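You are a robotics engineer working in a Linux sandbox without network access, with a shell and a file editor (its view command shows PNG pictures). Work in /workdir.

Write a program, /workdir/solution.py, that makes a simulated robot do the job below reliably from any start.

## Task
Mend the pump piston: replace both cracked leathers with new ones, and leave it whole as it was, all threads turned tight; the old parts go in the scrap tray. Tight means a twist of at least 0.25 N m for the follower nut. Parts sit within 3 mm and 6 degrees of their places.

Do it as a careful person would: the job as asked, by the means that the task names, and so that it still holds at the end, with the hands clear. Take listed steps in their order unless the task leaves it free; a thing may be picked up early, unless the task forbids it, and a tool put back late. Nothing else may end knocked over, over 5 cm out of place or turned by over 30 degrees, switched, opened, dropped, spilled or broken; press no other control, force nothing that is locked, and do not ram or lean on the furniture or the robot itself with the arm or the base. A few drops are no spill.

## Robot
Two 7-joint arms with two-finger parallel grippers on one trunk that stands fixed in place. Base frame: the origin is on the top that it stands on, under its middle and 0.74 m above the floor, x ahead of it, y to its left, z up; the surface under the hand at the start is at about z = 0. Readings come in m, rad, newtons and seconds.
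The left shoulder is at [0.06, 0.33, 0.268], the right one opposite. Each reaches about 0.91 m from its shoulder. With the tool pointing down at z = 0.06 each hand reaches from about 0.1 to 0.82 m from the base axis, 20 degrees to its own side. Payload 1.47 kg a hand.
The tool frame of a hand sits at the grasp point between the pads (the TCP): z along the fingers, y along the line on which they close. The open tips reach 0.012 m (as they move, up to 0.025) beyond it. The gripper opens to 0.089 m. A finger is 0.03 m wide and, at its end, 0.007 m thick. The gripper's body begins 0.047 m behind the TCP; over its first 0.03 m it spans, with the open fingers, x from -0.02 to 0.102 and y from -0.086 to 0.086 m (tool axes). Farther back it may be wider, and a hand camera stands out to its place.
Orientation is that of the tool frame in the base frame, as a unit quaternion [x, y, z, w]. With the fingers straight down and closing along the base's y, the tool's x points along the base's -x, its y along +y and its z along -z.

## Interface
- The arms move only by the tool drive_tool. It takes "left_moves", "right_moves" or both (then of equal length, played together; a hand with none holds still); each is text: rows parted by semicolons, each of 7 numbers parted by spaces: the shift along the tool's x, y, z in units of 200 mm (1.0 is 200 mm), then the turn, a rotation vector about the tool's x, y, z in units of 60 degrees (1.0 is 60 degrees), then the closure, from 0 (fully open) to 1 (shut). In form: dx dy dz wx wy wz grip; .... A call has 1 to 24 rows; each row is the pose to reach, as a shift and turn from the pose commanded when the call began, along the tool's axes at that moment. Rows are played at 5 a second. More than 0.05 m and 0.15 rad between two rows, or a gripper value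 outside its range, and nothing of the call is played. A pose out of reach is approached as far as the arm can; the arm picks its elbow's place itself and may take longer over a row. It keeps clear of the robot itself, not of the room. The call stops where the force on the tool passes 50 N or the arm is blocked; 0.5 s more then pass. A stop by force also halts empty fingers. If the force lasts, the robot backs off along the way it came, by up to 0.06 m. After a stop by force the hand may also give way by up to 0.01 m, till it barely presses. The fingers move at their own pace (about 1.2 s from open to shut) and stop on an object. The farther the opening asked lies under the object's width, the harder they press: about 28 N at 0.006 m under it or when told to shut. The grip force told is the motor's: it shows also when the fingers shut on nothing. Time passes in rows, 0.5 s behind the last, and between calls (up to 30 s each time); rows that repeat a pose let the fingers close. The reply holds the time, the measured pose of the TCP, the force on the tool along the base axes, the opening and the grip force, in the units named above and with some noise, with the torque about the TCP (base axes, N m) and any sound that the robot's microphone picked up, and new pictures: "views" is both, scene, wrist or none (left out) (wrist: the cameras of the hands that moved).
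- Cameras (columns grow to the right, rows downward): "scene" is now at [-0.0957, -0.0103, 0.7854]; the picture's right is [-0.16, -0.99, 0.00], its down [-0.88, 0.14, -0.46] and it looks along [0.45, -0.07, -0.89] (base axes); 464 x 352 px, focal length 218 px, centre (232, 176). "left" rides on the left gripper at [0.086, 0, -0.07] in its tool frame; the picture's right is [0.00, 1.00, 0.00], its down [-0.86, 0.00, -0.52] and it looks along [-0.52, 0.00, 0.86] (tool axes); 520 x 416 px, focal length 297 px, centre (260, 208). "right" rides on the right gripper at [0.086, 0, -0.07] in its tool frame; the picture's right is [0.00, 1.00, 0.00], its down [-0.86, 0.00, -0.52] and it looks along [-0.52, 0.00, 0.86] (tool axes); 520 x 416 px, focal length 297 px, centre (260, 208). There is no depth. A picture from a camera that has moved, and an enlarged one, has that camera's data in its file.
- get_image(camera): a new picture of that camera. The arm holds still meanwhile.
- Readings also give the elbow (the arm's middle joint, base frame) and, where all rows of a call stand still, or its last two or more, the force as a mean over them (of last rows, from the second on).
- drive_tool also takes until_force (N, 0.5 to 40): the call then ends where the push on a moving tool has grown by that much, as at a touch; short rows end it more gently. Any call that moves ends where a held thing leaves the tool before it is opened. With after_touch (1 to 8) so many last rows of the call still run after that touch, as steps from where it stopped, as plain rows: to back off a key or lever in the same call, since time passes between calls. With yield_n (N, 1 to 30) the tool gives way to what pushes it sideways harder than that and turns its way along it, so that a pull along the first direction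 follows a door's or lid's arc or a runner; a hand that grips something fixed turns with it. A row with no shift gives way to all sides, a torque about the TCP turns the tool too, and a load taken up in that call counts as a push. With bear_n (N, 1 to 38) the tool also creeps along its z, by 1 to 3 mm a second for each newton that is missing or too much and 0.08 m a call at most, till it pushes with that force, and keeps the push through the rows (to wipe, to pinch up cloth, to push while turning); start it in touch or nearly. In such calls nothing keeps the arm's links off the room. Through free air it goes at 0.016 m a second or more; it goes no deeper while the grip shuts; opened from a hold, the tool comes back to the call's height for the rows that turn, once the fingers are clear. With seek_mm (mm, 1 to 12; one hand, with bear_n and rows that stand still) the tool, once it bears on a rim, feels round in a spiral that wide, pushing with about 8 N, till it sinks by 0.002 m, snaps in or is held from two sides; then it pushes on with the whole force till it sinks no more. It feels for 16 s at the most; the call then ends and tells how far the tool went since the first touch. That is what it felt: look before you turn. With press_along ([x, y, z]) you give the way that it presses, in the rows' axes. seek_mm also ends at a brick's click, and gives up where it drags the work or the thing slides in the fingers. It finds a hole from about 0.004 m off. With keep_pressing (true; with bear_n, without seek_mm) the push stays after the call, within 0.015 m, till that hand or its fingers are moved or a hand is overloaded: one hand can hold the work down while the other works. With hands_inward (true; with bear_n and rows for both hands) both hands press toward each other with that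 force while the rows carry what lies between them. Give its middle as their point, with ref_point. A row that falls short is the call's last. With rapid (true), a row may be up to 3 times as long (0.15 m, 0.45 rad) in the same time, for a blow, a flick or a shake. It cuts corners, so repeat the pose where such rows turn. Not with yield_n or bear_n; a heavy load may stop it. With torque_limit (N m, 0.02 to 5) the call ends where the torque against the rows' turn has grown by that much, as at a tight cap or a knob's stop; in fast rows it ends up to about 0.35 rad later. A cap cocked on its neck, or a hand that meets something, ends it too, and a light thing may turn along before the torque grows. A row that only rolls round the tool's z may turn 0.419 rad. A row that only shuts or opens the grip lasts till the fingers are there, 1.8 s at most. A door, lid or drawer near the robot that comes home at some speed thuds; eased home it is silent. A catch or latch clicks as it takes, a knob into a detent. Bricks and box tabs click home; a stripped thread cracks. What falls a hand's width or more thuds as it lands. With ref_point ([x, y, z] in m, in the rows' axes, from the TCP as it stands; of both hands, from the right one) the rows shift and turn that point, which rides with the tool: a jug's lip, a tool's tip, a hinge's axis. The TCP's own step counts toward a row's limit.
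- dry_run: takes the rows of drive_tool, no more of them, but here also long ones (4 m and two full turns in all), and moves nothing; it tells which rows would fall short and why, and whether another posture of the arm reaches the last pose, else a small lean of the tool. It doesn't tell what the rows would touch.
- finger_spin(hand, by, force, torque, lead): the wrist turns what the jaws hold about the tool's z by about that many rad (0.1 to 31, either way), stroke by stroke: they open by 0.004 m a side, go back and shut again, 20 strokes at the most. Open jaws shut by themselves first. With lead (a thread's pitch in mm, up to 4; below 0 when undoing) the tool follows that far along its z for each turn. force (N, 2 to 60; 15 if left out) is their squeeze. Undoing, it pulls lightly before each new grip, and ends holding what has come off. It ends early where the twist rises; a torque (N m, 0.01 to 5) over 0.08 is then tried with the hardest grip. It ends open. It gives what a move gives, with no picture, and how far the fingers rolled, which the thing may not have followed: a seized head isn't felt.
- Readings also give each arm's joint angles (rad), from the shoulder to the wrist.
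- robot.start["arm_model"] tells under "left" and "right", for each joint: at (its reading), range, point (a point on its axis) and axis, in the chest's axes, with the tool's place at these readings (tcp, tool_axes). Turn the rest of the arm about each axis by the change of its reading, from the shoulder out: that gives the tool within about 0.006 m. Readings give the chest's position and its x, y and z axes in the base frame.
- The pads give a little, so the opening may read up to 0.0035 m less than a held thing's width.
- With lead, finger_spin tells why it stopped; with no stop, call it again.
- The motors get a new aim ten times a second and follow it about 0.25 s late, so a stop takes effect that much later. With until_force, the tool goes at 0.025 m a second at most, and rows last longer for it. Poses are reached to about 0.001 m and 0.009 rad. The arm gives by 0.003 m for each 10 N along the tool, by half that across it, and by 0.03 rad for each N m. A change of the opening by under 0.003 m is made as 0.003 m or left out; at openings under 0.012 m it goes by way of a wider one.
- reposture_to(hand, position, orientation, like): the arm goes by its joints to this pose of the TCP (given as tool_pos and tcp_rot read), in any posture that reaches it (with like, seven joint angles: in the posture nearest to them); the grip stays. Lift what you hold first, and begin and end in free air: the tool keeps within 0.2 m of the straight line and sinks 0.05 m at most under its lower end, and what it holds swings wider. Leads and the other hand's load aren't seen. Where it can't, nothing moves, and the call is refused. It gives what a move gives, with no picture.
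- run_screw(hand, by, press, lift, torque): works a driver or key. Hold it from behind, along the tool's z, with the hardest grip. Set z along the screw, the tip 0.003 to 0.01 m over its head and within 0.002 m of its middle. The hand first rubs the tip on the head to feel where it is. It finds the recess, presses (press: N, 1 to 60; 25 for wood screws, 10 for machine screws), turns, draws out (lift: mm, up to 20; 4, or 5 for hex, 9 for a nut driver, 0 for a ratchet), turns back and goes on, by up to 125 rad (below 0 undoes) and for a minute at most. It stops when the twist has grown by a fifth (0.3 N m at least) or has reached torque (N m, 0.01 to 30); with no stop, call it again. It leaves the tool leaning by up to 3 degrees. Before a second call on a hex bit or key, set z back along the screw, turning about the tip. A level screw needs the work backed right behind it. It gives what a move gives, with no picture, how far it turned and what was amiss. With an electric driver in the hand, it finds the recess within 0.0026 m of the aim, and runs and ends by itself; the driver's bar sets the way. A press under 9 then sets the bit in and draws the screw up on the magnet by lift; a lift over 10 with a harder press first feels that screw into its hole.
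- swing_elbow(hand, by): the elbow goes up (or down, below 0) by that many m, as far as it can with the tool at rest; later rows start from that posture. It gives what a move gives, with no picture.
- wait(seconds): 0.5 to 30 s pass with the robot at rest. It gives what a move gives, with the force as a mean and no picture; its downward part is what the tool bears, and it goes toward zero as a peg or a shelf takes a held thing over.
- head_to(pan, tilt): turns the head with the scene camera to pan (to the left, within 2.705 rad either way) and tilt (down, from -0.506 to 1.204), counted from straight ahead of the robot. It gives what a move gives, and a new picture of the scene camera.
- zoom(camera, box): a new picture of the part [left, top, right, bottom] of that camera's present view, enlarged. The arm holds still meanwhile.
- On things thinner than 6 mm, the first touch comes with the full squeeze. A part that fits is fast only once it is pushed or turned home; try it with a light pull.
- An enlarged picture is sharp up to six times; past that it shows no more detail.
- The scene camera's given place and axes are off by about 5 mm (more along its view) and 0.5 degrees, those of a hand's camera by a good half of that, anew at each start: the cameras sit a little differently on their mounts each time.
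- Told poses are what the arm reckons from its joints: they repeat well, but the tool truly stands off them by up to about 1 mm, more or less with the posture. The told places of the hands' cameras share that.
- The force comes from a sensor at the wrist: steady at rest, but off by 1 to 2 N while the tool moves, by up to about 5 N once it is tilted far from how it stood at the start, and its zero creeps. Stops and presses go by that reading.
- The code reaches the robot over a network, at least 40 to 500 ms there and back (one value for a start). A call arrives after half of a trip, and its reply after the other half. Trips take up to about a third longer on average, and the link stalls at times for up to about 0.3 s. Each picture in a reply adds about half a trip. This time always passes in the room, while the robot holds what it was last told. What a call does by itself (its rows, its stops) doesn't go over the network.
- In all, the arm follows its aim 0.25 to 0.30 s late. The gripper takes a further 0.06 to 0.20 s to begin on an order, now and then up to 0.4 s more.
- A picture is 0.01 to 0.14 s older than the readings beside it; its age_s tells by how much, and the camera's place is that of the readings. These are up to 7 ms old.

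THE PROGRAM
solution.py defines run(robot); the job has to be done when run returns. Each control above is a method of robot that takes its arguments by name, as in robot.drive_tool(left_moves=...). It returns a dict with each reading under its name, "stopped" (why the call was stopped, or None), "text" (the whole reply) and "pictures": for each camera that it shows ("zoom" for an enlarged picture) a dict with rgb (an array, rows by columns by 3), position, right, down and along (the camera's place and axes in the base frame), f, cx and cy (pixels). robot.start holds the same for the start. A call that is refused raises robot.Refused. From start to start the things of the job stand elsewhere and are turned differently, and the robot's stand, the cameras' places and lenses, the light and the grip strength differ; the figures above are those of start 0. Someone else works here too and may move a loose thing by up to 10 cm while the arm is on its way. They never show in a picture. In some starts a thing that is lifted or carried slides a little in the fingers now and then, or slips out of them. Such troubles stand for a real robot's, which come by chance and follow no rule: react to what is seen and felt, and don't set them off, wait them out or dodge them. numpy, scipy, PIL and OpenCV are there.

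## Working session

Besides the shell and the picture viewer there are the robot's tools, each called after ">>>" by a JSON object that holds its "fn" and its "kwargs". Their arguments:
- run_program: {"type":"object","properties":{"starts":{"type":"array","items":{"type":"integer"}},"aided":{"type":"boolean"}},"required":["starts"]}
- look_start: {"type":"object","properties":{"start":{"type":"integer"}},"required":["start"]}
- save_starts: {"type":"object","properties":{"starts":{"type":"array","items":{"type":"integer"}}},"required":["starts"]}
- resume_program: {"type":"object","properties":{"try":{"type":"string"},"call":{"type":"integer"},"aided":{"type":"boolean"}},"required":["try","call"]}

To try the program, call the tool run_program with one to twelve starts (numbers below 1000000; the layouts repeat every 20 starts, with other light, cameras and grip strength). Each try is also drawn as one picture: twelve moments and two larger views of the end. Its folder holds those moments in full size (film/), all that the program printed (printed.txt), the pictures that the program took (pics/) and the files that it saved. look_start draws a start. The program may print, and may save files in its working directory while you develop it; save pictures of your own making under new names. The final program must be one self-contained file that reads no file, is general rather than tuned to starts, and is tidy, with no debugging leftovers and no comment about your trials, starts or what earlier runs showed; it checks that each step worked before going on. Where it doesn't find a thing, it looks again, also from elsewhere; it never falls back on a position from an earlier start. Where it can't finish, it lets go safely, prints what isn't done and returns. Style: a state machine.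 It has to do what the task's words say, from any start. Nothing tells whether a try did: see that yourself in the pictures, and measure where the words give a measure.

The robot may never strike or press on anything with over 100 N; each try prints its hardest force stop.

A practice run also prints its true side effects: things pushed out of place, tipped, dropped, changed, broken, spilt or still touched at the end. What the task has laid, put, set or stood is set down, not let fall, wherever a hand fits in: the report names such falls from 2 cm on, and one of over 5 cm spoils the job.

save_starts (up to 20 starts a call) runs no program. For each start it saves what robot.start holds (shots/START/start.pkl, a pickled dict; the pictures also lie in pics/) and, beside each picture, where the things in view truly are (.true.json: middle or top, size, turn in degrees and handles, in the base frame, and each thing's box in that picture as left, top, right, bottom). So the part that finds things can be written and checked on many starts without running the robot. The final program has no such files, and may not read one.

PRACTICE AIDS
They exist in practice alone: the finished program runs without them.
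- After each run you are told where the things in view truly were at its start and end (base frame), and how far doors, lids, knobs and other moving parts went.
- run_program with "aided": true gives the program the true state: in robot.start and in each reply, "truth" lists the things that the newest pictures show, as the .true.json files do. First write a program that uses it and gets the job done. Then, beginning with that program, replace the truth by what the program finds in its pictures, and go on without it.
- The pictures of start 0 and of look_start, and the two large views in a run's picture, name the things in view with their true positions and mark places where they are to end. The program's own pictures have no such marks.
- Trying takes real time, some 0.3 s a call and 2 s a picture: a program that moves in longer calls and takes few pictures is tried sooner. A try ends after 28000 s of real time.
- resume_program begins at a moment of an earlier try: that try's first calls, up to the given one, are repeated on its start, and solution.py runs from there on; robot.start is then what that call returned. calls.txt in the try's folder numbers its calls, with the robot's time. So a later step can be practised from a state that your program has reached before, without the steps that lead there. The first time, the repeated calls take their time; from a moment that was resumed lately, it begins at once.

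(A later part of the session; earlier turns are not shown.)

```bash
cd /workdir && cat src/f_job.py
```

```text
# ------------------------------------------------------------------ the job

TRAVEL_HEIGHTS = (0.22, 0.27, 0.34, 0.40)   # of the TCP
APPROACH = 0.07                             # from here the hand goes straight down
YAWS = np.radians(np.arange(-180, 180, 15))
LEANS = (0.0, 0.2, -0.2, 0.35, -0.35)
MOST_TROUBLES = 14


class Job:
    """The state machine. Each state does one step and checks it; what is known picks the next."""

    def __init__(self, robot):
        self.robot = robot
        self.arms = [Arm(robot, 'right'), Arm(robot, 'left')]
        self.arm = self.holder = None       # the arm that works on the piston, the arm that holds a part
        self.home_yaw = 0.0
        self.bench = Bench()
        self.held_top = self.held_axis = None       # the held part in the tool frame
        self.calibrated = self.tight = self.inspected = False

    def next_state(self):
        bench = self.bench
        if self.arm is None:
            return self.survey
        if not self.calibrated:
            return self.calibrate
        if bench.held:
            if bench.held.scrap:
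                return self.scrap
            return self.thread_on if bench.stripped and self.held_well() else self.lay_aside
        if self.wanted():
            return self.fetch
        if not bench.stripped:
            return self.unscrew if bench.stack[-1] is bench.nut else self.pull_off
        if not self.tight:
            return self.tighten
        return None if self.inspected else self.inspect

    def run(self):
        state, troubles = self.survey, 0
        for _ in range(150):
            try:
                state()
                state = self.next_state()
            except (Trouble, self.robot.Refused) as trouble:
                print(f'{state.__name__}: {trouble}')
                state, troubles = self.recover, troubles + 1
            if state is None or troubles > MOST_TROUBLES:
                break
        self.finish()

    def wanted(self):
        """The loose part that has to be picked up next, if any."""
        bench = self.bench
        for part in bench.old:
            if part not in bench.stack and part not in bench.scrapped:
                return part
        return bench.mended[len(bench.stack)] if bench.stripped and len(bench.stack) < len(SEATS) else None

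    # ---- ways for the hand

    def route(self, arm, goal, *then):
        """A clear way up, across and down to goal that the arm can follow, and on to the poses after it."""
        points = hand_points(arm.gap)
        start = arm.pose
        hub = np.array([0.3, (start.position[1] + goal.position[1]) / 2, 0.0])
        for detour in (False, True):
            for height in TRAVEL_HEIGHTS:
                level = max(height, goal.position[2])
                across = [Pose(hub + level * UP, goal.turn)] * detour + [goal.at_height(level)]
                route = [start.at_height(max(level, start.position[2])), *across]
                swept = arm.sweep(route, np.linspace(0.1, 1, 10))[9:]
                if self.bench.clearance(np.concatenate([pose.to_base(points) for pose in swept])) > 0.025:
                    if arm.can_follow([*route, goal, *then]):
                        return [*route, goal]
                    break
        return None

    def follow(self, arm, route):
        for pose in route:
            if np.linalg.norm(pose.position - arm.pose.position) > 3 * MM \
                    or (arm.pose.turn.inv() * pose.turn).magnitude() > 0.02:
                arm.move(pose)
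                self.check_hold()

    def travel(self, arm, goal):
        self.make_way_for(arm)
        route = self.route(arm, goal)
        if route is None:
            raise Trouble('no way leads there')
        self.follow(arm, route)

    def make_way_for(self, arm):
        for other in self.arms:
            if other is not arm:
                other.park()

    def options(self, arm, pose_at, gap, yaws=YAWS, leans=(0.0,), apart_from=None):
        """The yaws and leans at which the hand has room for a pose near the table, the handiest first."""
        points, options = hand_points(gap), []
        for lean, yaw in itertools.product(leans, yaws):
            pose = pose_at(yaw, lean)
            room = self.bench.clearance(pose.to_base(points), apart_from)
            wrist = abs(arm.wrist_at(pose))
            if room > 4 * MM and wrist < 2.8:
                cost = 0.3 * abs(wrap(yaw - self.home_yaw)) + 10 * abs(lean) + 120 * max(0.0, 0.022 - room) \
                    + 2 * max(0.0, wrist - 2.2)
                options.append((cost, yaw, lean, pose))
        return sorted(options, key=lambda option: option[0])

    def plan(self, arm, options):
        """The first option that the arm can reach: its yaw, its lean and the way to above it."""
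        for _, yaw, lean, pose in options:
            route = self.route(arm, pose.raised(APPROACH), pose, pose.raised(-4 * MM))
            if route:
                return yaw, lean, route
        return None

    def gripping(self, part, top, yaw, lean=0.0):
        """The pose at which the fingers take a level part with its top face there."""
        turn = pointing_down(yaw, lean)
        tips = top - (part.grip_depth - 0.015 * abs(np.sin(lean))) * UP
        return Pose(tips - turn.apply([0, 0, tip_length(part.width)]), turn)

    def carrying(self, top, yaw):
        """The pose at which the held part is level with its top face there."""
        turn = pointing_down(yaw)
        turn = tilt_onto(turn.apply(self.held_axis), UP) * turn
        return Pose(top - turn.apply(self.held_top), turn)

    def over_piston(self, z=TRAVEL_HEIGHTS[0], yaw=0.0):
        return Pose(self.bench.on_axis(z), pointing_down(self.home_yaw + yaw))

    # ---- holding

    def grip(self, arm, part):
        arm.shut()
        if abs(arm.gap - part.width) > 4 * MM:
            raise Trouble(f'the fingers did not close on the {part.name}')
        self.take_hold(arm, part)

    def take_hold(self, arm, part):
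        self.bench.held, self.holder = part, arm
        self.held_top = arm.pose.to_tool(part.top) * [1, 0, 1]
        self.held_axis = arm.pose.turn.inv().apply(UP)
        arm.closure = 1.0

    def check_hold(self):
        part = self.bench.held
        if part and self.holder.gap < 0.6 * part.width:
            raise Trouble(f'the {part.name} has left the fingers')

    def measure_held(self):
        """See how the part lies in the fingers."""
        arm, part = self.holder, self.bench.held
        view = arm.look_closely(arm.pose.to_base(self.held_top - 6 * MM * self.held_axis))
        top, axis = arm.pose.to_base(self.held_top), arm.pose.turn.apply(self.held_axis)
        shape = self.bench.round_stud(part.shape, top)
        x, y, z = arm.pose.turn.as_matrix().T
        for reach in (1, 3):
            freedoms = [shift(x, reach * 5 * MM), shift(y, MM), shift(z, reach * 4 * MM, 1.3 * MM), tilt(y, reach * 0.15)]
            fit = fit_ring(view, shape, top, axis, freedoms)
            if fit.support > 0.42:
                self.held_top, self.held_axis = arm.pose.to_tool(fit.top), arm.pose.turn.inv().apply(fit.axis)
                return
        self.check_hold()
        raise Trouble(f'the {part.name} is not seen in the fingers')

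    def held_well(self):
        part = self.bench.held
        depth = tip_length(part.width) - self.held_top[2]
        return self.holder is self.arm and self.held_axis[2] < -np.cos(0.12) and abs(self.held_top[0]) < 7 * MM \
            and abs(depth - part.grip_depth) < 5.5 * MM

    def let_go(self):
        arm, part = self.holder, self.bench.held
        part.top = arm.pose.to_base(self.held_top)
        arm.open_to(arm.gap + 9 * MM)
        self.bench.held = None

    def set_down(self, spot, yaw):
        """Lower the held part till it stands on that spot, let go and draw back."""
        arm, part = self.holder, self.bench.held
        goal = self.carrying(spot + part.shape.height * UP, yaw)
        stopped = arm.glide(goal.raised(8 * MM), 5 * MM, until_force=4) or arm.glide(goal.raised(-6 * MM), 2 * MM, until_force=2)
        self.check_hold()
        if not stopped or arm.pose.position[2] - goal.position[2] > 3.5 * MM:
            raise Trouble(f'the {part.name} did not come to rest where it should')
        self.let_go()
        part.top[2] = spot[2] + part.shape.height
        arm.move(arm.pose.raised(APPROACH), 0.015)

    # ---- looking

    def views(self, around):
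        """Pictures from one place after another: the head's, enlarged ones, then a hand's from above."""
        self.make_way_for(None)
        head = View(self.robot.head_to(pan=0.0, tilt=1.1)['pictures']['scene']).balance(around)
        yield head
        for side in (0, 0.25, -0.25):
            box = head.box_round(np.array([around[0], around[1] + side, 0.03]), 0.27)
            view = View(self.robot.zoom(camera='scene', box=box)['pictures']['zoom'])
            view.colour -= head.table
            yield view
        for ahead, side in ((0, 0), (0, 0.25), (-0.15, 0.12), (-0.15, -0.12), (0, -0.25), (0.15, 0), (0, -0.45), (0, 0.45)):
            place = np.array([max(around[0] + ahead, 0.18), around[1] + side, 0.36])
            arm = self.arms[int(place[1] > 0.3)]
            self.make_way_for(arm)
            route = self.route(arm, Pose(place, pointing_down(arm.outward * np.pi / 2, 0.5)))
            if route:
                self.follow(arm, route)
                yield arm.look()

    def search(self, part):
        around = self.bench.stud if part.top is None else part.top
        for view in self.views(around):
            if view.scale_at(around) > 400 and self.bench.find_part(view, part, 0.55):
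                return
        raise Trouble(f'the {part.name} is not found')

    def sight_on_piston(self, part, reach):
        """Measure how high a part stands on the stud."""
        top = self.bench.on_axis(part.top[2])
        view = self.arm.look_closely(top)
        fit = fit_ring(view, self.bench.round_stud(part.shape, top), top, UP, [*sliding(MM), shift(UP, reach)])
        if fit.support < 0.42:
            return False
        part.top = fit.top
        return True

    def is_bare(self, view, spot):
        colour = view.sample(view.colour, disc(spot, 0.04))
        return np.mean(np.abs(colour[:, 1:]).max(1) > 0.13) < 0.04 and np.mean(dark(colour)) < 0.3

    # ---- states

    def survey(self):
        """Find the leaflet, the piston, the tray and the new leathers, and choose the arm."""
        bench = self.bench
        for view in self.views(np.array([0.27, 0.0, 0.0])):
            if not bench.leaflet:
                bench.find_leaflet(view)
            if not bench.tray:
                bench.find_tray(view)
            if view.scale_at(np.array([0.27, 0.0, 0.0])) < 400:
                continue
            if not bench.plate:
                bench.find_piston(view)
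            for part in bench.new:
                if bench.plate and part.missing:
                    bench.find_part(view, part, 0.55)
            if bench.tray and bench.plate and not any(part.missing for part in bench.new):
                break
        else:
            raise Trouble('the piston, the tray or a new leather is not found')
        for part, seat in zip(bench.stack, SEATS):
            part.top = bench.on_axis(seat)
        for arm, turn in itertools.product(self.arms, (1.6, 2.2, 1.0)):
            self.make_way_for(arm)
            self.home_yaw = arm.outward * turn
            if self.route(arm, self.over_piston(), self.over_piston(0.11)):
                self.arm = arm
                return
        raise Trouble('no arm reaches the piston')

    def calibrate(self):
        """Look at the nut from several sides to learn where the stud stands and how the hand's camera sits."""
        bench, arm = self.bench, self.arm
        arm.open_to(FULL_GAP)
        arm.mount_error = np.zeros(6)
        nut, sightings = bench.on_axis(SEATS[-1]), []
        for z, yaw in ((0.27, 0.0), (0.19, 1.5), (0.19, -1.5), (0.19, 0.0)):
            goal = Pose(np.array([nut[0], nut[1], z]), pointing_down(self.home_yaw + yaw))
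            if not sightings:
                self.travel(arm, goal)
                arm.look()
            elif arm.can_follow([goal]):
                arm.move(goal)
            view = arm.look_closely(nut, 0.045)
            fit = fit_ring(view, NUT_ON_STUD, nut, UP, [*sliding(0.012 if sightings else 0.02), shift(UP, 6 * MM, 2 * MM)])
            if not is_like(fit, brass):
                raise Trouble('the nut is not seen on the piston')
            nut = nut if sightings else fit.top
            sightings.append((view.position, view.axes, view.axes @ (fit.top - view.position)))

        def misfit(unknowns):
            error, top = unknowns[:6], np.append(unknowns[6:], SEATS[-1])
            seen = [position + local @ axes for *told, local in sightings for position, axes in [remount(*told, error)]]
            return np.concatenate([(np.array(seen) - top).ravel() / (0.25 * MM), error[:3] / (4 * MM), error[3:] / 0.006])

        solution = least_squares(misfit, np.append(np.zeros(6), nut[:2]), x_scale=MM)
        if np.abs(solution.fun).max() > 5:
            raise Trouble('the looks at the nut disagree')
        arm.mount_error = solution.x[:6]
        bench.stud = np.append(solution.x[6:], STUD_TOP)
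        bench.plate.x, bench.plate.y = solution.x[6:]
        for part, seat in zip(bench.stack, SEATS):
            part.top = bench.on_axis(seat)
        self.calibrated = True

    def reach_round(self, part):
        """Bring the open fingers down round a part on the piston."""
        arm = self.arm
        goal = self.gripping(part, self.bench.on_axis(part.top[2]), self.home_yaw)
        if np.linalg.norm(goal.position - arm.pose.position) < 0.012 and arm.gap > part.width + 6 * MM:
            arm.open_to(part.width + 0.016)
            arm.move(goal)
        else:
            self.travel(arm, self.over_piston(0.195))
            arm.open_to(part.width + 0.016)
            arm.move(goal, 5 * MM, until_force=5)
        arm.settle(goal)

    def unscrew(self):
        """Turn the nut off its thread and lift it."""
        bench, arm, nut = self.bench, self.arm, self.bench.nut
        self.reach_round(nut)
        for _ in range(5):
            if 'come off' in arm.spin(by=-31, force=30, lead=-1.4):
                break
            if not self.sight_on_piston(nut, 0.012):
                raise Trouble('the nut is not seen on the piston')
            self.reach_round(nut)
        else:
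            raise Trouble('the nut does not come off')
        nut.top = arm.pose.to_base([0, 0, tip_length(nut.width) - nut.grip_depth])
        self.take_hold(arm, nut)
        self.lift_off()

    def pull_off(self):
        """Lift the top leather or the spacer off the stud."""
        part = self.bench.stack[-1]
        self.reach_round(part)
        self.grip(self.arm, part)
        self.lift_off()

    def lift_off(self):
        bench, arm = self.bench, self.arm
        part = bench.stack.pop()
        rise = STUD_TOP + 6 * MM + part.shape.height - part.top[2]
        arm.move(arm.pose.raised(max(rise, 5 * MM)), 5 * MM, until_force=15)
        self.check_hold()
        arm.move(arm.pose.at_height(TRAVEL_HEIGHTS[0]), 0.02)
        self.measure_held()

    def free_spots(self):
        """Places on the table near the piston with room for the held part and the hand, the handiest first."""
        bench, part, spots = self.bench, self.bench.held, []
        for radius, angle in itertools.product((0.13, 0.16, 0.19, 0.22), YAWS):
            spot = bench.on_axis(0.0) + radius * np.array([np.cos(angle), np.sin(angle), 0.0])
            room = bench.clearance(spot[None])
            robot_room = min(np.linalg.norm(spot[:2] - foot) for foot in ((0, 0), (0.03, 0.26), (0.03, -0.26)))
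            if room > 0.05 and robot_room > 0.14 and spot[0] > 0.1:
                top = spot + part.shape.height * UP
                options = self.options(self.holder, lambda yaw, _: self.carrying(top, yaw), part.width + 0.016, YAWS[::3])
                if options:
                    cost = options[0][0] + 4 * radius + 20 * max(0.0, 0.085 - room) + 10 * max(0.0, 0.22 - robot_room)
                    spots.append((cost, spot, options))
        return [entry[1:] for entry in sorted(spots, key=lambda entry: entry[0])]

    def lay_aside(self):
        """Set the held part down on a bare spot: to keep it for later, or to take it anew."""
        bench, arm, part = self.bench, self.holder, self.bench.held
        covered = []
        for spot, options in self.free_spots():
            if any(np.linalg.norm(spot - other) < 0.05 for other in covered):
                continue
            plan = self.plan(arm, options[:3])
            if plan is None:
                continue
            yaw, _, route = plan
            self.follow(arm, route[:-1])
            if self.is_bare(arm.look(), spot):
                break
            covered.append(spot)
        else:
            raise Trouble(f'there is no free spot for the {part.name}')
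        self.follow(arm, [self.carrying(spot + (part.shape.height + 0.04) * UP, yaw)])
        self.measure_held()
        self.set_down(spot, yaw)
        if not bench.find_part(arm.look(), part, 0.13):
            part.missing = True

    def scrap(self):
        """Set a cracked leather down in the free half of the tray."""
        bench, arm, part = self.bench, self.holder, self.bench.held
        for _ in range(4):
            before = bench.tray
            slots = [before.to_base([way * 0.036, 0, TRAY_FLOOR]) for way in (1, -1)]
            spot = max(slots, key=lambda slot: bench.clearance(slot[None] + 0.04 * UP) - 0.01 * np.linalg.norm(slot - bench.stud))
            top = spot + part.shape.height * UP
            plan = self.plan(arm, self.options(arm, lambda yaw, _: self.carrying(top, yaw), part.width + 9 * MM))
            if plan is None:
                raise Trouble('the tray is out of reach')
            yaw, _, route = plan
            self.follow(arm, route[:-1])
            if not bench.find_tray(arm.look()):
                self.search_tray()
            elif np.linalg.norm(bench.tray.to_own(spot) - before.to_own(spot)) < 5 * MM:
                break
        else:
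            raise Trouble('the tray does not stay in its place')
        self.follow(arm, [self.carrying(top + 0.045 * UP, yaw)])
        self.measure_held()
        self.set_down(spot, yaw)
        bench.scrapped.append(part)

    def search_tray(self):
        around = self.bench.tray.to_base(np.zeros(3))
        if not any(self.bench.find_tray(view) for view in self.views(around)):
            raise Trouble('the tray is not found')

    def fetch(self):
        """Pick a loose part up from the table."""
        bench, part = self.bench, self.wanted()
        if part.missing:
            self.search(part)
        gap = part.width + 0.014
        for arm in sorted(self.arms, key=lambda each: each is not self.arm):
            self.make_way_for(arm)
            options = self.options(arm, lambda yaw, lean: self.gripping(part, part.top, yaw, lean), gap, YAWS, LEANS, part)
            plan = self.plan(arm, options)
            if plan:
                break
        else:
            raise Trouble(f'no hand reaches the {part.name}')
        yaw, lean, route = plan
        planned = part.top
        self.follow(arm, route[:-1])
        arm.open_to(gap)
        for height in (None, APPROACH, 0.0):
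            if height is not None:
                goal = self.gripping(part, part.top, yaw, lean).raised(height)
                arm.move(goal, **({} if height else {'step': 5 * MM, 'until_force': 4}))
            before = part.top
            if not bench.find_part(arm.look(), part, 0.14):
                part.missing = True
                raise Trouble(f'the {part.name} is not where it was')
            if np.linalg.norm(part.top - planned) > 0.02 or (height == 0 and np.linalg.norm(part.top - before) > 4 * MM):
                raise Trouble(f'the {part.name} has moved')
        arm.settle(self.gripping(part, part.top, yaw, lean), 0.6 * MM)
        self.grip(arm, part)
        arm.move(arm.pose.raised(0.04), 0.01)
        self.check_hold()

    def thread_on(self):
        """Slide the held part down the stud onto its seat."""
        bench, arm, part = self.bench, self.arm, self.bench.held
        clear = STUD_TOP + part.shape.height + 0.012
        self.travel(arm, self.carrying(bench.on_axis(clear), self.home_yaw))
        self.measure_held()
        if not self.held_well():
            return
        seat = SEATS[len(bench.stack)] + (6 * MM if part is bench.nut else 0.0)
        mouth = STUD_TOP + part.shape.inner[-1][1] + 2.5 * MM
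        start = self.carrying(bench.on_axis(mouth), self.home_yaw)
        arm.move(start, 5 * MM, until_force=6)
        arm.settle(start)
        stopped = arm.glide(arm.pose.raised(seat - mouth), 2.25 * MM, until_force=12)
        self.check_hold()
        if stopped and arm.pose.to_base(self.held_top)[2] > seat + 2 * MM:
            arm.drive([arm.pose] * 4, bear_n=8, seek_mm=3)
        self.measure_held()
        if abs(arm.pose.to_base(self.held_top)[2] - seat) > 2.5 * MM:
            raise Trouble(f'the {part.name} does not go down onto its seat')
        self.let_go()
        bench.stack.append(part)
        if part is not bench.nut:
            arm.move(arm.pose.at_height(0.2), 0.015)
            if not self.sight_on_piston(part, 6 * MM) or abs(part.top[2] - seat) > 2 * MM:
                raise Trouble(f'the {part.name} is not seen on its seat')

    def tighten(self):
        """Run the nut down its thread till the twist is there, and see that it sits on the leather."""
        arm, nut = self.arm, self.bench.nut
        for _ in range(5):
            self.reach_round(nut)
            stopped = arm.spin(by=31, force=30, lead=1.5, torque=TIGHTEN_TO)
            if not self.sight_on_piston(nut, 0.012):
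                raise Trouble('the nut is not seen on the piston')
            if 'torque asked for' in stopped:
                if abs(nut.top[2] - SEATS[-1]) > 1.5 * MM:
                    raise Trouble('the nut binds above its seat')
                self.tight = True
                return
        raise Trouble('the nut does not get tight')

    def inspect(self):
        """A last look: the cracked leathers have to lie in the tray."""
        self.arm.move(self.arm.pose.at_height(TRAVEL_HEIGHTS[0]), 0.015)
        self.inspected = True

    def recover(self):
        """Get the hands clear and find out what became of the part in hand."""
        bench = self.bench
        part = bench.held
        if part and self.holder.gap < 0.6 * part.width:
            part.top, part.missing, bench.held = self.holder.pose.position * [1, 1, 0], True, None
        for arm in self.arms:
            if not arm.parked:
                if not (bench.held and arm is self.holder):
                    arm.open_to(max(arm.gap + 6 * MM, 0.06))
                if arm.pose.position[2] < TRAVEL_HEIGHTS[0]:
                    arm.glide(arm.pose.at_height(TRAVEL_HEIGHTS[0]), 5 * MM, until_force=15)

    def finish(self):
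        bench = self.bench
        self.make_way_for(None)
        undone = [f'the {part.name} is not in the scrap tray' for part in bench.old if part not in bench.scrapped]
        undone += [f'the {part.name} is not on the piston' for part in bench.mended if part not in bench.stack]
        undone += ['the nut is not turned tight'] * (not self.tight)
        print('Not done: ' + '; '.join(undone) + '.' if undone else 'The piston is mended and the nut is tight.')


def run(robot):
    Job(robot).run()
```

```bash
cd /workdir && ls; ls runs | tail -20; ls runs/018_start17; grep -v "dry:" runs/018_start17/log.txt | grep -v "fit s" | head -80
```

```text
build.py
dev.py
dv.py
e1.py
e2.py
ed.py
explore_old.py
lib.py
main.py
mk.py
mont.py
pics
pk.py
runs
shots
solution.py
src
start0
t1.py
t2.py
t3.py
t4.py
tab.py
vt.py
015_start3
015_start4
015_start5
015_start6
015_start7
015_start8
015_start9
016_start1
016_start8
017_start1
017_start8
018_start0
018_start12
018_start14
018_start16
018_start17
018_start18
018_start3
018_start6
019_start17
calls.txt
film
film.png
log.txt
pics
printed.txt
solution.py
   0.0 #0 p0 STATE survey 
  17.4 #7 p1    find_tray True (0.196 -0.168 -96 s0.75)
  17.4 #8 p2    find_part lower new leather True [0.2803 0.1934 0.016 ]
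  17.4 #8 p2    find_part upper new leather True [0.0813 0.1808 0.016 ]
  17.4 #9 p2    survey leaf (0.425 -0.060 7 s0.62) tray (0.196 -0.168 -96 s0.75) plate (0.188 0.082 -91 s1.00) new [array([0.2803, 0.1934, 0.016 ]), array([0.0813, 0.1808, 0.016 ])] right -1.6
  17.4 #9 p2 STATE calibrate 
  26.1 #13 p3       crept [-0.6 -0.4 -0.1]
  38.7 #21 p6       crept [-0.8  0.8  0.4]
  43.0 #24 p7       crept [-0.6 -0.4 -0. ]
  43.0 #24 p7    calibrate [-1.4688 -1.1017 -2.7464 -0.374   4.8494  3.5829] stud [0.1798 0.0903 0.147 ]
  43.0 #24 p7 STATE unscrew 
 113.2 #31 p7     finger_spin fingers rolled: -11.886 | strokes: 6
 113.2 #32 p8       crept [ 0.4  0.6 -0. ]
 113.2 #32 p8    sight_on_piston True [0.1798 0.0904 0.1537]
 192.7 #39 p8     finger_spin fingers rolled: -15.01 | strokes: 6
 192.7 #40 p9       crept [ 0.5  0.9 -0. ]
 192.7 #40 p9    sight_on_piston True [0.1795 0.0904 0.1569]
 210.5 #45 p9     finger_spin fingers rolled: -2.443 | strokes: 2 | stopped: it has come off its thread and is still held
 212.9 #48 p10       crept [ 0.3  0.6 -0.3]
 212.9 #48 p10    measure_held [ 0.067   0.3432 10.7661] tilt 0.2 base [0.1793 0.0901 0.2093] gap 0.0409 F [ 0.2  0.1 -1. ]
 212.9 #48 p10 STATE lay_aside follower nut
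 212.9 #49 p10    plan right yaw -90 lean 0.0 via [[0.18, 0.09, 0.22], [0.318, 0.01, 0.22], [0.318, 0.01, 0.097]]
 218.6 #51 p11       crept [-1.1  0.1 -0.2]
 221.2 #53 p12       crept [-0.7  0.  -0.7]
 221.2 #53 p12    measure_held [ 0.1823  0.3384 10.6247] tilt 0.3 base [0.3179 0.0099 0.0558] gap 0.0409 F [ 0.1  0.  -0.8]
 225.7 #55 p12     drive_tool stopped in row 6 (right hand): TOUCH
 229.2 #58 p13       crept [-0.8 -0.3 -0.2]
 229.2 #58 p13    find_part follower nut True [0.3182 0.0106 0.016 ]
 229.2 #58 p13 STATE pull_off 
 245.4 #68 p14       crept [-0.8 -0.2 -0.2]
 245.4 #68 p14    measure_held [-0.0672  0.365   9.177 ] tilt 0.3 base [0.18   0.0905 0.2104] gap 0.0507 F [ 0.1 -0.1  0.3]
 245.4 #68 p14 STATE scrap upper cracked leather
 245.4 #69 p14    plan right yaw -90 lean 0.0 via [[0.18, 0.091, 0.22], [0.199, -0.132, 0.22], [0.199, -0.132, 0.099]]
 248.6 #71 p15       crept [-0.7 -0.4 -0.4]
 248.6 #71 p15    find_tray True (0.190 -0.158 -93 s0.79)
 248.6 #72 p15    plan right yaw -90 lean 0.0 via [[0.199, -0.132, 0.22], [0.191, -0.122, 0.22], [0.191, -0.122, 0.099]]
 250.2 #74 p16       crept [-1.  -0.  -0.2]
 250.2 #74 p16    find_tray True (0.190 -0.158 -93 s0.71)
 252.8 #76 p17       crept [-0.7 -0.3  0.4]
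 252.8 #76 p17    measure_held [0.069  0.3773 8.979 ] tilt 0.3 base [ 0.1914 -0.1225  0.066 ] gap 0.0507 F [ 0.2 -0.1  0.6]
 257.6 #78 p17     drive_tool stopped in row 6 (right hand): TOUCH
 261.1 #80 p17 STATE pull_off 
 281.1 #94 p18       crept [-0.7  0.  -0.1]
 281.1 #94 p18    measure_held [-0.4365  0.3387  2.8547] tilt 0.3 base [0.1786 0.0883 0.2173] gap 0.0428 F [ 0.2 -0.1 -1.4]
 281.1 #94 p18 STATE lay_aside spacer
 281.1 #95 p18    plan right yaw -90 lean 0.0 via [[0.178, 0.089, 0.22], [0.236, 0.303, 0.22], [0.236, 0.303, 0.1]]
 284.4 #97 p19       crept [-0.5  0.3  0.2]
 286.9 #99 p20       crept [-0.7 -0.  -0.2]
 286.9 #99 p20    measure_held [-0.3512  0.3463  2.7811] tilt 0.2 base [0.2369 0.3033 0.0673] gap 0.0428 F [ 0.2  0.  -1.2]
 291.6 #101 p20     drive_tool stopped in row 7 (right hand): TOUCH
 295.4 #104 p21       crept [-0.9 -0.2 -0.4]
 295.4 #104 p21    find_part spacer True [0.2371 0.3033 0.027 ]
 295.4 #104 p21 STATE pull_off 
 316.4 #116 p22       crept [-0.9 -0.3 -0.1]
 316.4 #116 p22    measure_held [0.3547 0.3071 8.8005] tilt 0.3 base [0.1792 0.0903 0.2105] gap 0.0507 F [0.2 0.1 0.6]
 316.4 #116 p22 STATE scrap lower cracked leather
 316.4 #117 p22    plan right yaw -90 lean 0.0 via [[0.179, 0.09, 0.22], [0.188, -0.194, 0.22], [0.188, -0.194, 0.099]]
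 320.0 #119 p23       crept [-0.8 -0.2 -0.1]
 320.0 #119 p23    find_tray True (0.190 -0.160 -93 s0.75)
 323.8 #121 p24       crept [-1.2 -0.1  0.1]
 323.8 #121 p24    measure_held [0.3052 0.3268 8.8014] tilt 0.2 base [ 0.1883 -0.194   0.065 ] gap 0.0507 F [0.1 0.  0.7]
 328.7 #123 p24     drive_tool stopped in row 6 (right hand): TOUCH
 332.2 #125 p24 STATE fetch lower new leather
 332.2 #126 p24    plan right yaw -90 lean 0.0 via [[0.188, -0.194, 0.22], [0.28, 0.193, 0.22], [0.28, 0.193, 0.095]]
 340.1 #130 p25       crept [-0.6 -0.3 -0.1]
 340.1 #130 p25    find_part lower new leather True [0.27   0.2013 0.016 ]
 342.4 #132 p26       crept [-0.5  0.   0.5]
 342.4 #132 p26    find_part lower new leather True [0.2699 0.2017 0.016 ]
 346.6 #134 p27       crept [-0.6 -0.2 -0.2]
 346.6 #134 p27    find_part lower new leather True [0.2695 0.202  0.016 ]
 351.7 #137 p27 STATE thread_on lower new leather
 357.5 #142 p28       crept [-1.1 -0.7  0.1]
 357.5 #142 p28    measure_held [0.4004 0.3344 9.5618] tilt 0.2 base [0.1795 0.0899 0.1752] gap 0.0504 F [0.3 0.7 0.7]
 368.7 #149 p29       crept [-1.  -0.4 -0.3]
 368.7 #149 p29    measure_held [0.4274 0.3417 9.5851] tilt -0.2 base [0.1787 0.0901 0.1045] gap 0.0504 F [4.  0.  2.2]
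 372.9 #152 p30       crept [-0.8  0.1 -0.1]
 372.9 #152 p30    sight_on_piston True [0.1791 0.0901 0.103 ]
 372.9 #152 p30 STATE fetch spacer
 372.9 #153 p30    plan right yaw -90 lean 0.0 via [[0.178, 0.09, 0.22], [0.237, 0.303, 0.22], [0.237, 0.303, 0.1]]
 378.4 #157 p31       crept [-0.9 -0.3  0.1]
```

>>> {"fn": "look_start", "kwargs": {"start": 17}}

```text
clock: 0.0
left_tool_pos: [0.367, 0.4218, 0.3891]
left_tcp_rot: [0.0, 1.0, -0.001, 0.0]
left_contact_force: [0.0, 0.0, 0.0]
left_ft_torque: [0.0, 0.0, 0.0]
left_finger_gap: 0.0888
left_grip_force: 0.1
left_joint angles: [-0.974, -0.588, 0.454, 2.04, 0.248, 1.639, 2.571]
left_elbow: [0.0102, 0.2149, 0.5382]
right_tool_pos: [0.3889, 0.0469, 0.3606]
right_tcp_rot: [0.0, 1.0, 0.0, 0.0]
right_contact_force: [0.0, 0.0, 0.0]
right_ft_torque: [0.0, 0.0, 0.0]
right_finger_gap: 0.0888
right_grip_force: 0.0
right_joint angles: [0.75, 0.084, 0.11, 1.56, -0.009, 1.497, -2.281]
right_elbow: [0.1118, -0.273, 0.556]
chest position: [0.0001, -0.0001, 0.268]
chest axes: [[1.0, 0.0, 0.0], [0.0, 1.0, 0.0], [0.0, 0.0, 1.0]]
head pan, tilt: [-0.059, 1.243]
pictures: runs/020_start17/pics/000_scene.png, runs/020_start17/pics/000_right.png, runs/020_start17/pics/000_left.png
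```

View /workdir/runs/020_start17/pics/000_scene.png

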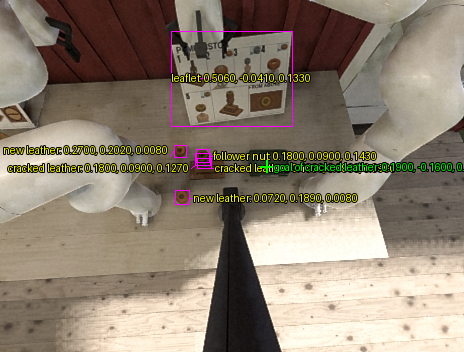

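```bash
cd /workdir && cat e2.py; grep -v "fit s" runs/018_start17/log.txt | grep -v crept | sed -n 75,140p | cut -c1-220; cat runs/019_start17/log.txt | cut -c1-250 | head -80
```

```text
np.set_printoptions(precision=2, suppress=True, linewidth=220)
def run(robot):
    R, L = Arm(robot, 'right'), Arm(robot, 'left')
    R.park(); L.park()
    def say(A, t=''): print(t, A.side, np.round(A.pose.position, 3), round(np.degrees(A.pose.yaw)), A.joints, 'ideal', A.upright_posture(A.pose))
    def rep(A, p, yaw, lean=0.0):
        g = Pose(np.array(p), pointing_down(np.radians(yaw), lean))
        try: r = A.read(robot.reposture_to(hand=A.side, position=list(p), orientation=g.turn.as_quat().tolist(), like=A.upright_posture(g).tolist())); A.parked = False; say(A, 'rep t=%.1f' % r['clock'])
        except robot.Refused as e: print('refused', e)
    def mv(A, p, yaw):
        s = A.glide(Pose(np.array(p), pointing_down(np.radians(yaw))), 0.04); say(A, 'mv %s' % s)
    def reach(A, p, leans=(0.0,)):
        for lean in leans:
            o = ''
            for yaw in range(-180, 180, 30):
                g = Pose(np.array(p), pointing_down(np.radians(yaw), lean))
                t = robot.dry_run(**A.rows(A.sweep([g.at_height(0.25), g], (0.33, 0.67, 1))))['text']
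                o += ' %d:%s' % (yaw, 'OK' if 'every row' in t else ('body' if 'body' in t.split(';')[0] else 'arm' if 'other arm' in t.split(';')[0] else 'jnt') + ('+' if 'another posture' in t else ''))
            print('  reach', A.side, p, lean, o)
    print(robot.start['right_tcp_rot'], robot.wait(seconds=0.5)['right_tcp_rot'])
    say(R); rep(R, [0.25, -0.05, 0.36], -90)
    for p in ([0.24, -0.27, 0.028], [0.24, -0.345, 0.028], [0.35, 0.13, 0.024], [0.11, 0.0, 0.024], [0.1, 0.02, 0.024]): reach(R, p)
    reach(R, [0.072, 0.189, 0.024], (0, 0.2, -0.2))
    mv(R, [0.24, -0.3, 0.3], -90); mv(R, [0.35, 0.15, 0.3], -20); mv(R, [0.2, 0.09, 0.3], -180); mv(R, [0.2, 0.09, 0.3], 20); mv(R, [0.2, 0.09, 0.3], -90); mv(R, [0.25, -0.05, 0.3], -90)
    R.read(robot.swing_elbow(hand='right', by=0.3)); say(R, 'swing')
    R.park(); say(R)
    rep(L, [0.25, 0.2, 0.36], 90)
    reach(L, [0.072, 0.189, 0.024], (0, 0.2, -0.2, 0.35, -0.35))
    reach(L, [0.3, 0.1, 0.024])
 434.2 #201 p38 STATE fetch upper new leather
 434.2 #202 p38     dry: right hand would fall short: row 1, 2, 3, 4, 5, 6, 7, 8, 9, 10, 11, 12, 13, 14, 15 (row 1: the arm would meet the other arm; short by 0.036 m and 0.0 
 434.2 #203 p38     dry: right hand would fall short: row 1, 2, 3, 4, 5, 6, 7, 8, 9, 10, 11, 12, 13, 14, 15, 16, 17, 18 (row 1: the arm would meet the other arm; short by 0.03
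 434.2 #204 p38     dry: right hand would fall short: row 1, 2, 3, 4, 5, 6, 7, 8, 9, 10, 11, 12, 13, 14, 15 (row 1: the arm would meet the other arm; short by 0.036 m and 0.0 
 434.2 #205 p38     dry: right hand would fall short: row 1, 2, 3, 4, 5, 6, 7, 8, 9, 10, 11, 12, 13, 14, 15, 16, 17, 18 (row 1: the arm would meet the other arm; short by 0.03
 434.2 #206 p38     dry: right hand would fall short: row 1, 2, 3, 4, 5, 6, 7, 8, 9, 10, 11, 12, 13, 14, 15 (row 1: the arm would meet the other arm; short by 0.036 m and 0.0 
 434.2 #207 p38     dry: right hand would fall short: row 1, 2, 3, 4, 8, 9, 10, 11, 12, 13, 14, 15, 16, 17, 18 (row 1: the arm would meet the other arm; short by 0.036 m and 0
 434.2 #208 p38     dry: right hand would fall short: row 1, 2, 3, 4, 5, 6, 7, 8, 9, 10, 11, 12, 13, 14, 15 (row 1: the arm would meet the other arm; short by 0.036 m and 0.0 
 434.2 #209 p38     dry: right hand would fall short: row 1, 2, 3, 4, 5, 6, 7, 8, 9, 10, 11, 12, 13, 14, 15, 16, 17, 18 (row 1: the arm would meet the other arm; short by 0.03
 434.2 #210 p38     dry: right hand would fall short: row 1, 2, 3, 4, 5, 6, 7, 8, 9, 10, 11, 12, 13, 14, 15 (row 1: the arm would meet the other arm; short by 0.036 m and 0.0 
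 434.2 #211 p38     dry: right hand would fall short: row 1, 2, 3, 4, 8, 9, 10, 11, 12, 13, 14, 15, 16, 17, 18 (row 1: the arm would meet the other arm; short by 0.036 m and 0
 434.2 #212 p38     dry: right hand would fall short: row 1, 2, 3, 4, 5, 6, 7, 8, 9, 10, 11, 12, 13, 14, 15 (row 1: the arm would meet the other arm; short by 0.036 m and 0.0 
 434.2 #213 p38     dry: right hand would fall short: row 1, 2, 3, 4, 5, 6, 7, 8, 9, 10, 11, 12, 13, 14, 15, 16, 17, 18 (row 1: the arm would meet the other arm; short by 0.03
 434.2 #214 p38     dry: right hand would fall short: row 1, 2, 3, 4, 5, 6, 7, 8, 12, 13, 14, 15 (row 1: the arm would meet the other arm; short by 0.036 m and 0.0 rad; no cle
 434.2 #215 p38     dry: right hand would fall short: row 1, 2, 3, 4, 9, 10, 11, 12, 13, 14, 15, 16, 17, 18 (row 1: the arm would meet the other arm; short by 0.036 m and 0.0 
 434.2 #216 p38     dry: right hand would fall short: row 1, 2, 3, 4, 5, 6, 7, 8, 9, 10, 11, 12, 13, 14, 15 (row 1: the arm would meet the other arm; short by 0.036 m and 0.0 
 434.2 #217 p38     dry: right hand would fall short: row 1, 2, 3, 4, 5, 6, 7, 8, 9, 10, 11, 12, 13, 14, 15, 16, 17, 18 (row 1: the arm would meet the other arm; short by 0.03
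 434.2 #218 p38     dry: right hand would fall short: row 1, 2, 3, 4, 5, 6, 7 (row 1: the arm would meet the other arm; short by 0.036 m and 0.0 rad; another posture of the ar
 434.2 #219 p38     dry: right hand would fall short: row 1, 2, 3, 4, 10, 11, 12, 13, 14, 15, 16, 17, 18 (row 1: the arm would meet the other arm; short by 0.036 m and 0.0 rad
 434.2 #220 p38     dry: right hand would fall short: row 1, 2, 3, 4, 5, 6, 7, 8, 12, 13, 14, 15 (row 1: the arm would meet the other arm; short by 0.036 m and 0.0 rad; no cle
 434.2 #221 p38     dry: right hand would fall short: row 1, 2, 3, 4, 9, 10, 11, 12, 13, 14, 15, 16, 17, 18 (row 1: the arm would meet the other arm; short by 0.036 m and 0.0 
 434.2 #222 p38     dry: right hand would fall short: row 1, 2, 3, 4, 5, 6, 7, 8, 9, 10, 11, 12, 13, 14, 15 (row 1: the arm would meet the other arm; short by 0.036 m and 0.0 
 434.2 #223 p38     dry: right hand would fall short: row 1, 2, 3, 4, 9, 10, 11, 12, 13, 14, 15, 16, 17, 18 (row 1: the arm would meet the other arm; short by 0.036 m and 0.0 
 434.2 #224 p38     dry: right hand would fall short: row 1, 2, 3, 4, 5, 6, 7, 8, 9, 10, 11, 12, 13, 14, 15 (row 1: the arm would meet the other arm; short by 0.036 m and 0.0 
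 434.2 #225 p38     dry: right hand would fall short: row 1, 2, 3, 4, 9, 10, 11, 12, 13, 14, 15, 16, 17, 18 (row 1: the arm would meet the other arm; short by 0.036 m and 0.0 
 434.2 #226 p38     dry: right hand would fall short: row 1, 2, 3, 4, 5, 6, 7, 8, 9, 10, 11, 12, 13, 14, 15 (row 1: the arm would meet the other arm; short by 0.036 m and 0.0 
 434.2 #227 p38     dry: right hand would fall short: row 1, 2, 3, 4, 9, 10, 11, 12, 13, 14, 15, 16, 17, 18 (row 1: the arm would meet the other arm; short by 0.036 m and 0.0 
 434.2 #228 p38     dry: right hand would fall short: row 1, 2, 3, 4, 5, 6, 7, 8, 9, 10, 11, 12, 13, 14, 15 (row 1: the arm would meet the other arm; short by 0.036 m and 0.0 
 434.2 #229 p38     dry: right hand would fall short: row 1, 2, 3, 4, 5, 6, 7, 8, 9, 10, 11, 12, 13, 14, 15, 16, 17, 18 (row 1: the arm would meet the other arm; short by 0.03
 434.2 #230 p38     dry: right hand would fall short: row 1, 2, 3, 4, 5, 6, 7, 8, 9, 10, 11, 12, 13, 14, 15 (row 1: the arm would meet the other arm; short by 0.036 m and 0.0 
 434.2 #231 p38     dry: right hand would fall short: row 1, 2, 3, 4, 5, 9, 10, 11, 12, 13, 14, 15, 16, 17, 18 (row 1: the arm would meet the other arm; short by 0.036 m and 0
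 434.2 #232 p38     dry: right hand would fall short: row 1, 2, 3, 4, 5, 6, 7, 8, 9, 10, 11, 12, 13, 14, 15 (row 1: the arm would meet the other arm; short by 0.036 m and 0.0 
 434.2 #233 p38     dry: right hand would fall short: row 1, 2, 3, 4, 5, 6, 7, 8, 9, 10, 11, 12, 13, 14, 15, 16, 17, 18 (row 1: the arm would meet the other arm; short by 0.03
 434.2 #234 p38     dry: right hand would fall short: row 1, 2, 3, 4, 5, 6, 7, 8, 9, 10, 11, 12, 13, 14, 15 (row 1: the arm would meet the other arm; short by 0.036 m and 0.0 
 434.2 #235 p38     dry: right hand would fall short: row 1, 2, 3, 4, 5, 6, 7, 8, 9, 10, 11, 12, 13, 14, 15, 16, 17, 18 (row 1: the arm would meet the other arm; short by 0.03
 434.2 #236 p38     dry: right hand would fall short: row 1, 2, 3, 4, 5, 6, 7, 8, 9, 10, 11, 12, 13, 14, 15 (row 1: the arm would meet the other arm; short by 0.036 m and 0.0 
 434.2 #237 p38     dry: right hand would fall short: row 1, 2, 3, 4, 5, 6 (row 1: the arm would meet the other arm; short by 0.036 m and 0.0 rad; another posture of the arm r
 434.2 #238 p38     dry: right hand would fall short: row 1, 2, 3, 4, 5, 6, 7, 8, 9, 10, 11, 12, 13, 14, 15 (row 1: the arm would meet the other arm; short by 0.036 m and 0.0 
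 434.2 #239 p38     dry: right hand would fall short: row 1, 2, 3, 4, 5, 6, 7, 8, 9, 10, 11, 12, 13, 14, 15, 16, 17, 18 (row 1: the arm would meet the other arm; short by 0.03
 434.2 #240 p38     dry: right hand would fall short: row 1, 2, 3, 4, 5, 6, 7, 8, 9, 10, 11, 12, 13, 14, 15 (row 1: the arm would meet the other arm; short by 0.036 m and 0.0 
 434.2 #241 p38     dry: right hand would fall short: row 1, 2, 3, 4, 5, 6, 7, 8, 9, 10, 11, 12, 13, 14, 15, 16, 17, 18 (row 1: the arm would meet the other arm; short by 0.03
 434.2 #242 p38     dry: right hand would fall short: row 1, 2, 3, 4, 5, 6, 7, 8, 9, 10, 11, 12, 13, 14, 15 (row 1: the arm would meet the other arm; short by 0.036 m and 0.0 
 434.2 #243 p38     dry: right hand would fall short: row 1, 2, 3, 4, 5, 6, 7, 8, 9, 10, 11, 12, 13, 14, 15, 16, 17, 18 (row 1: the arm would meet the other arm; short by 0.03
 434.2 #244 p38     dry: right hand would fall short: row 1, 2, 3, 4, 5, 6, 7, 8, 9, 10, 11, 12, 13, 14, 15 (row 1: the arm would meet the other arm; short by 0.036 m and 0.0 
 434.2 #245 p38     dry: right hand would fall short: row 1, 2, 3, 4 (row 1: the arm would meet the other arm; short by 0.036 m and 0.0 rad; another posture of the arm reaches
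 434.2 #246 p38     dry: right hand would fall short: row 1, 2, 3, 4, 5, 6, 7, 8, 9, 10, 11, 12, 13, 14, 15 (row 1: the arm would meet the other arm; short by 0.036 m and 0.0 
 434.2 #247 p38     dry: right hand would fall short: row 1, 2, 3, 4, 5, 6, 7, 8, 9, 10, 11, 12, 13, 14, 15, 16, 17, 18 (row 1: the arm would meet the other arm; short by 0.03
 434.2 #248 p38     dry: right hand would fall short: row 1, 2, 3, 4, 5, 6, 7, 8, 9, 10, 11, 12, 13, 14, 15 (row 1: the arm would meet the other arm; short by 0.036 m and 0.0 
 434.2 #249 p38     dry: right hand would fall short: row 1, 2, 3, 4, 10, 11, 12, 13, 14, 15, 16, 17, 18 (row 1: the arm would meet the other arm; short by 0.036 m and 0.0 rad
 434.2 #250 p38     dry: right hand would fall short: row 1, 2, 3, 4, 5, 6, 7, 8, 9, 10, 11, 12, 13, 14, 15 (row 1: the arm would meet the other arm; short by 0.036 m and 0.0 
 434.2 #251 p38     dry: right hand would fall short: row 1, 2, 3, 4, 10, 11, 12, 13, 14, 15, 16, 17, 18 (row 1: the arm would meet the other arm; short by 0.036 m and 0.0 rad
 434.2 #252 p38     dry: right hand would fall short: row 1, 2, 3, 4, 5, 6, 7, 8, 9, 10, 11, 12, 13, 14, 15 (row 1: the arm would meet the other arm; short by 0.036 m and 0.0 
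 434.2 #253 p38     dry: right hand would fall short: row 1, 2, 3, 4, 5, 6, 7, 8, 9, 10, 11, 12, 13, 14, 15, 16, 17, 18 (row 1: the arm would meet the other arm; short by 0.03
 434.2 #254 p38     dry: right hand would fall short: row 1, 2, 3, 4, 5, 6, 7, 8, 9, 10, 11, 12, 13, 14, 15 (row 1: the arm would meet the other arm; short by 0.036 m and 0.0 
 434.2 #255 p38     dry: right hand would fall short: row 1, 2, 3, 4, 5, 6, 7, 8, 9, 10, 11, 12, 13, 14, 15, 16, 17, 18 (row 1: the arm would meet the other arm; short by 0.03
 434.2 #256 p38     dry: right hand would fall short: row 1, 2, 3, 4, 5, 6, 7, 8, 9, 10, 11, 12, 13, 14, 15 (row 1: the arm would meet the other arm; short by 0.036 m and 0.0 
 434.2 #257 p38     dry: right hand would fall short: row 1, 2, 3, 4, 5, 6, 7, 8, 9, 10, 11, 12, 13, 14, 15, 16, 17, 18 (row 1: the arm would meet the other arm; short by 0.03
 434.2 #258 p38     dry: right hand would fall short: row 1, 2, 3, 4, 5, 6, 7, 8 (row 1: the arm would meet the other arm; short by 0.036 m and 0.0 rad; another posture of the
 434.2 #259 p38     dry: right hand would fall short: row 1, 2, 3, 4, 10, 11, 12, 13, 14, 15, 16, 17, 18 (row 1: the arm would meet the other arm; short by 0.036 m and 0.0 rad
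 434.2 #260 p38     dry: right hand would fall short: row 1, 2, 3, 4, 5, 6, 7, 9, 10, 11, 12, 13, 14, 15 (row 1: the arm would meet the other arm; short by 0.036 m and 0.0 rad
 434.2 #261 p38     dry: right hand would fall short: row 1, 2, 3, 4, 8, 9, 10, 11, 12, 13, 14, 15, 16, 17, 18 (row 1: the arm would meet the other arm; short by 0.036 m and 0
 434.2 #262 p38     dry: right hand would fall short: row 1, 2, 3, 4, 5, 6, 7, 8, 9, 10, 11, 12, 13, 14, 15 (row 1: the arm would meet the other arm; short by 0.036 m and 0.0 
 434.2 #263 p38     dry: right hand would fall short: row 1, 2, 3, 4, 5, 6, 7, 8, 9, 10, 11, 12, 13, 14, 15, 16, 17, 18 (row 1: the arm would meet the other arm; short by 0.03
 434.2 #264 p38     dry: right hand would fall short: row 1, 2, 3, 4, 5, 6, 7, 8, 9, 10, 11, 12, 13, 14, 15 (row 1: the arm would meet the other arm; short by 0.036 m and 0.0 
 434.2 #265 p38     dry: right hand would fall short: row 1, 2, 3, 4, 5, 6, 7, 8, 9, 10, 11, 12, 13, 14, 15, 16, 17, 18 (row 1: the arm would meet the other arm; short by 0.03
 434.2 #266 p38     dry: right hand would fall short: row 1, 2, 3, 4, 5, 6 (row 1: the arm would meet the other arm; short by 0.036 m and 0.0 rad; another posture of the arm rcat: runs/019_start17/log.txt: No such file or directory
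```

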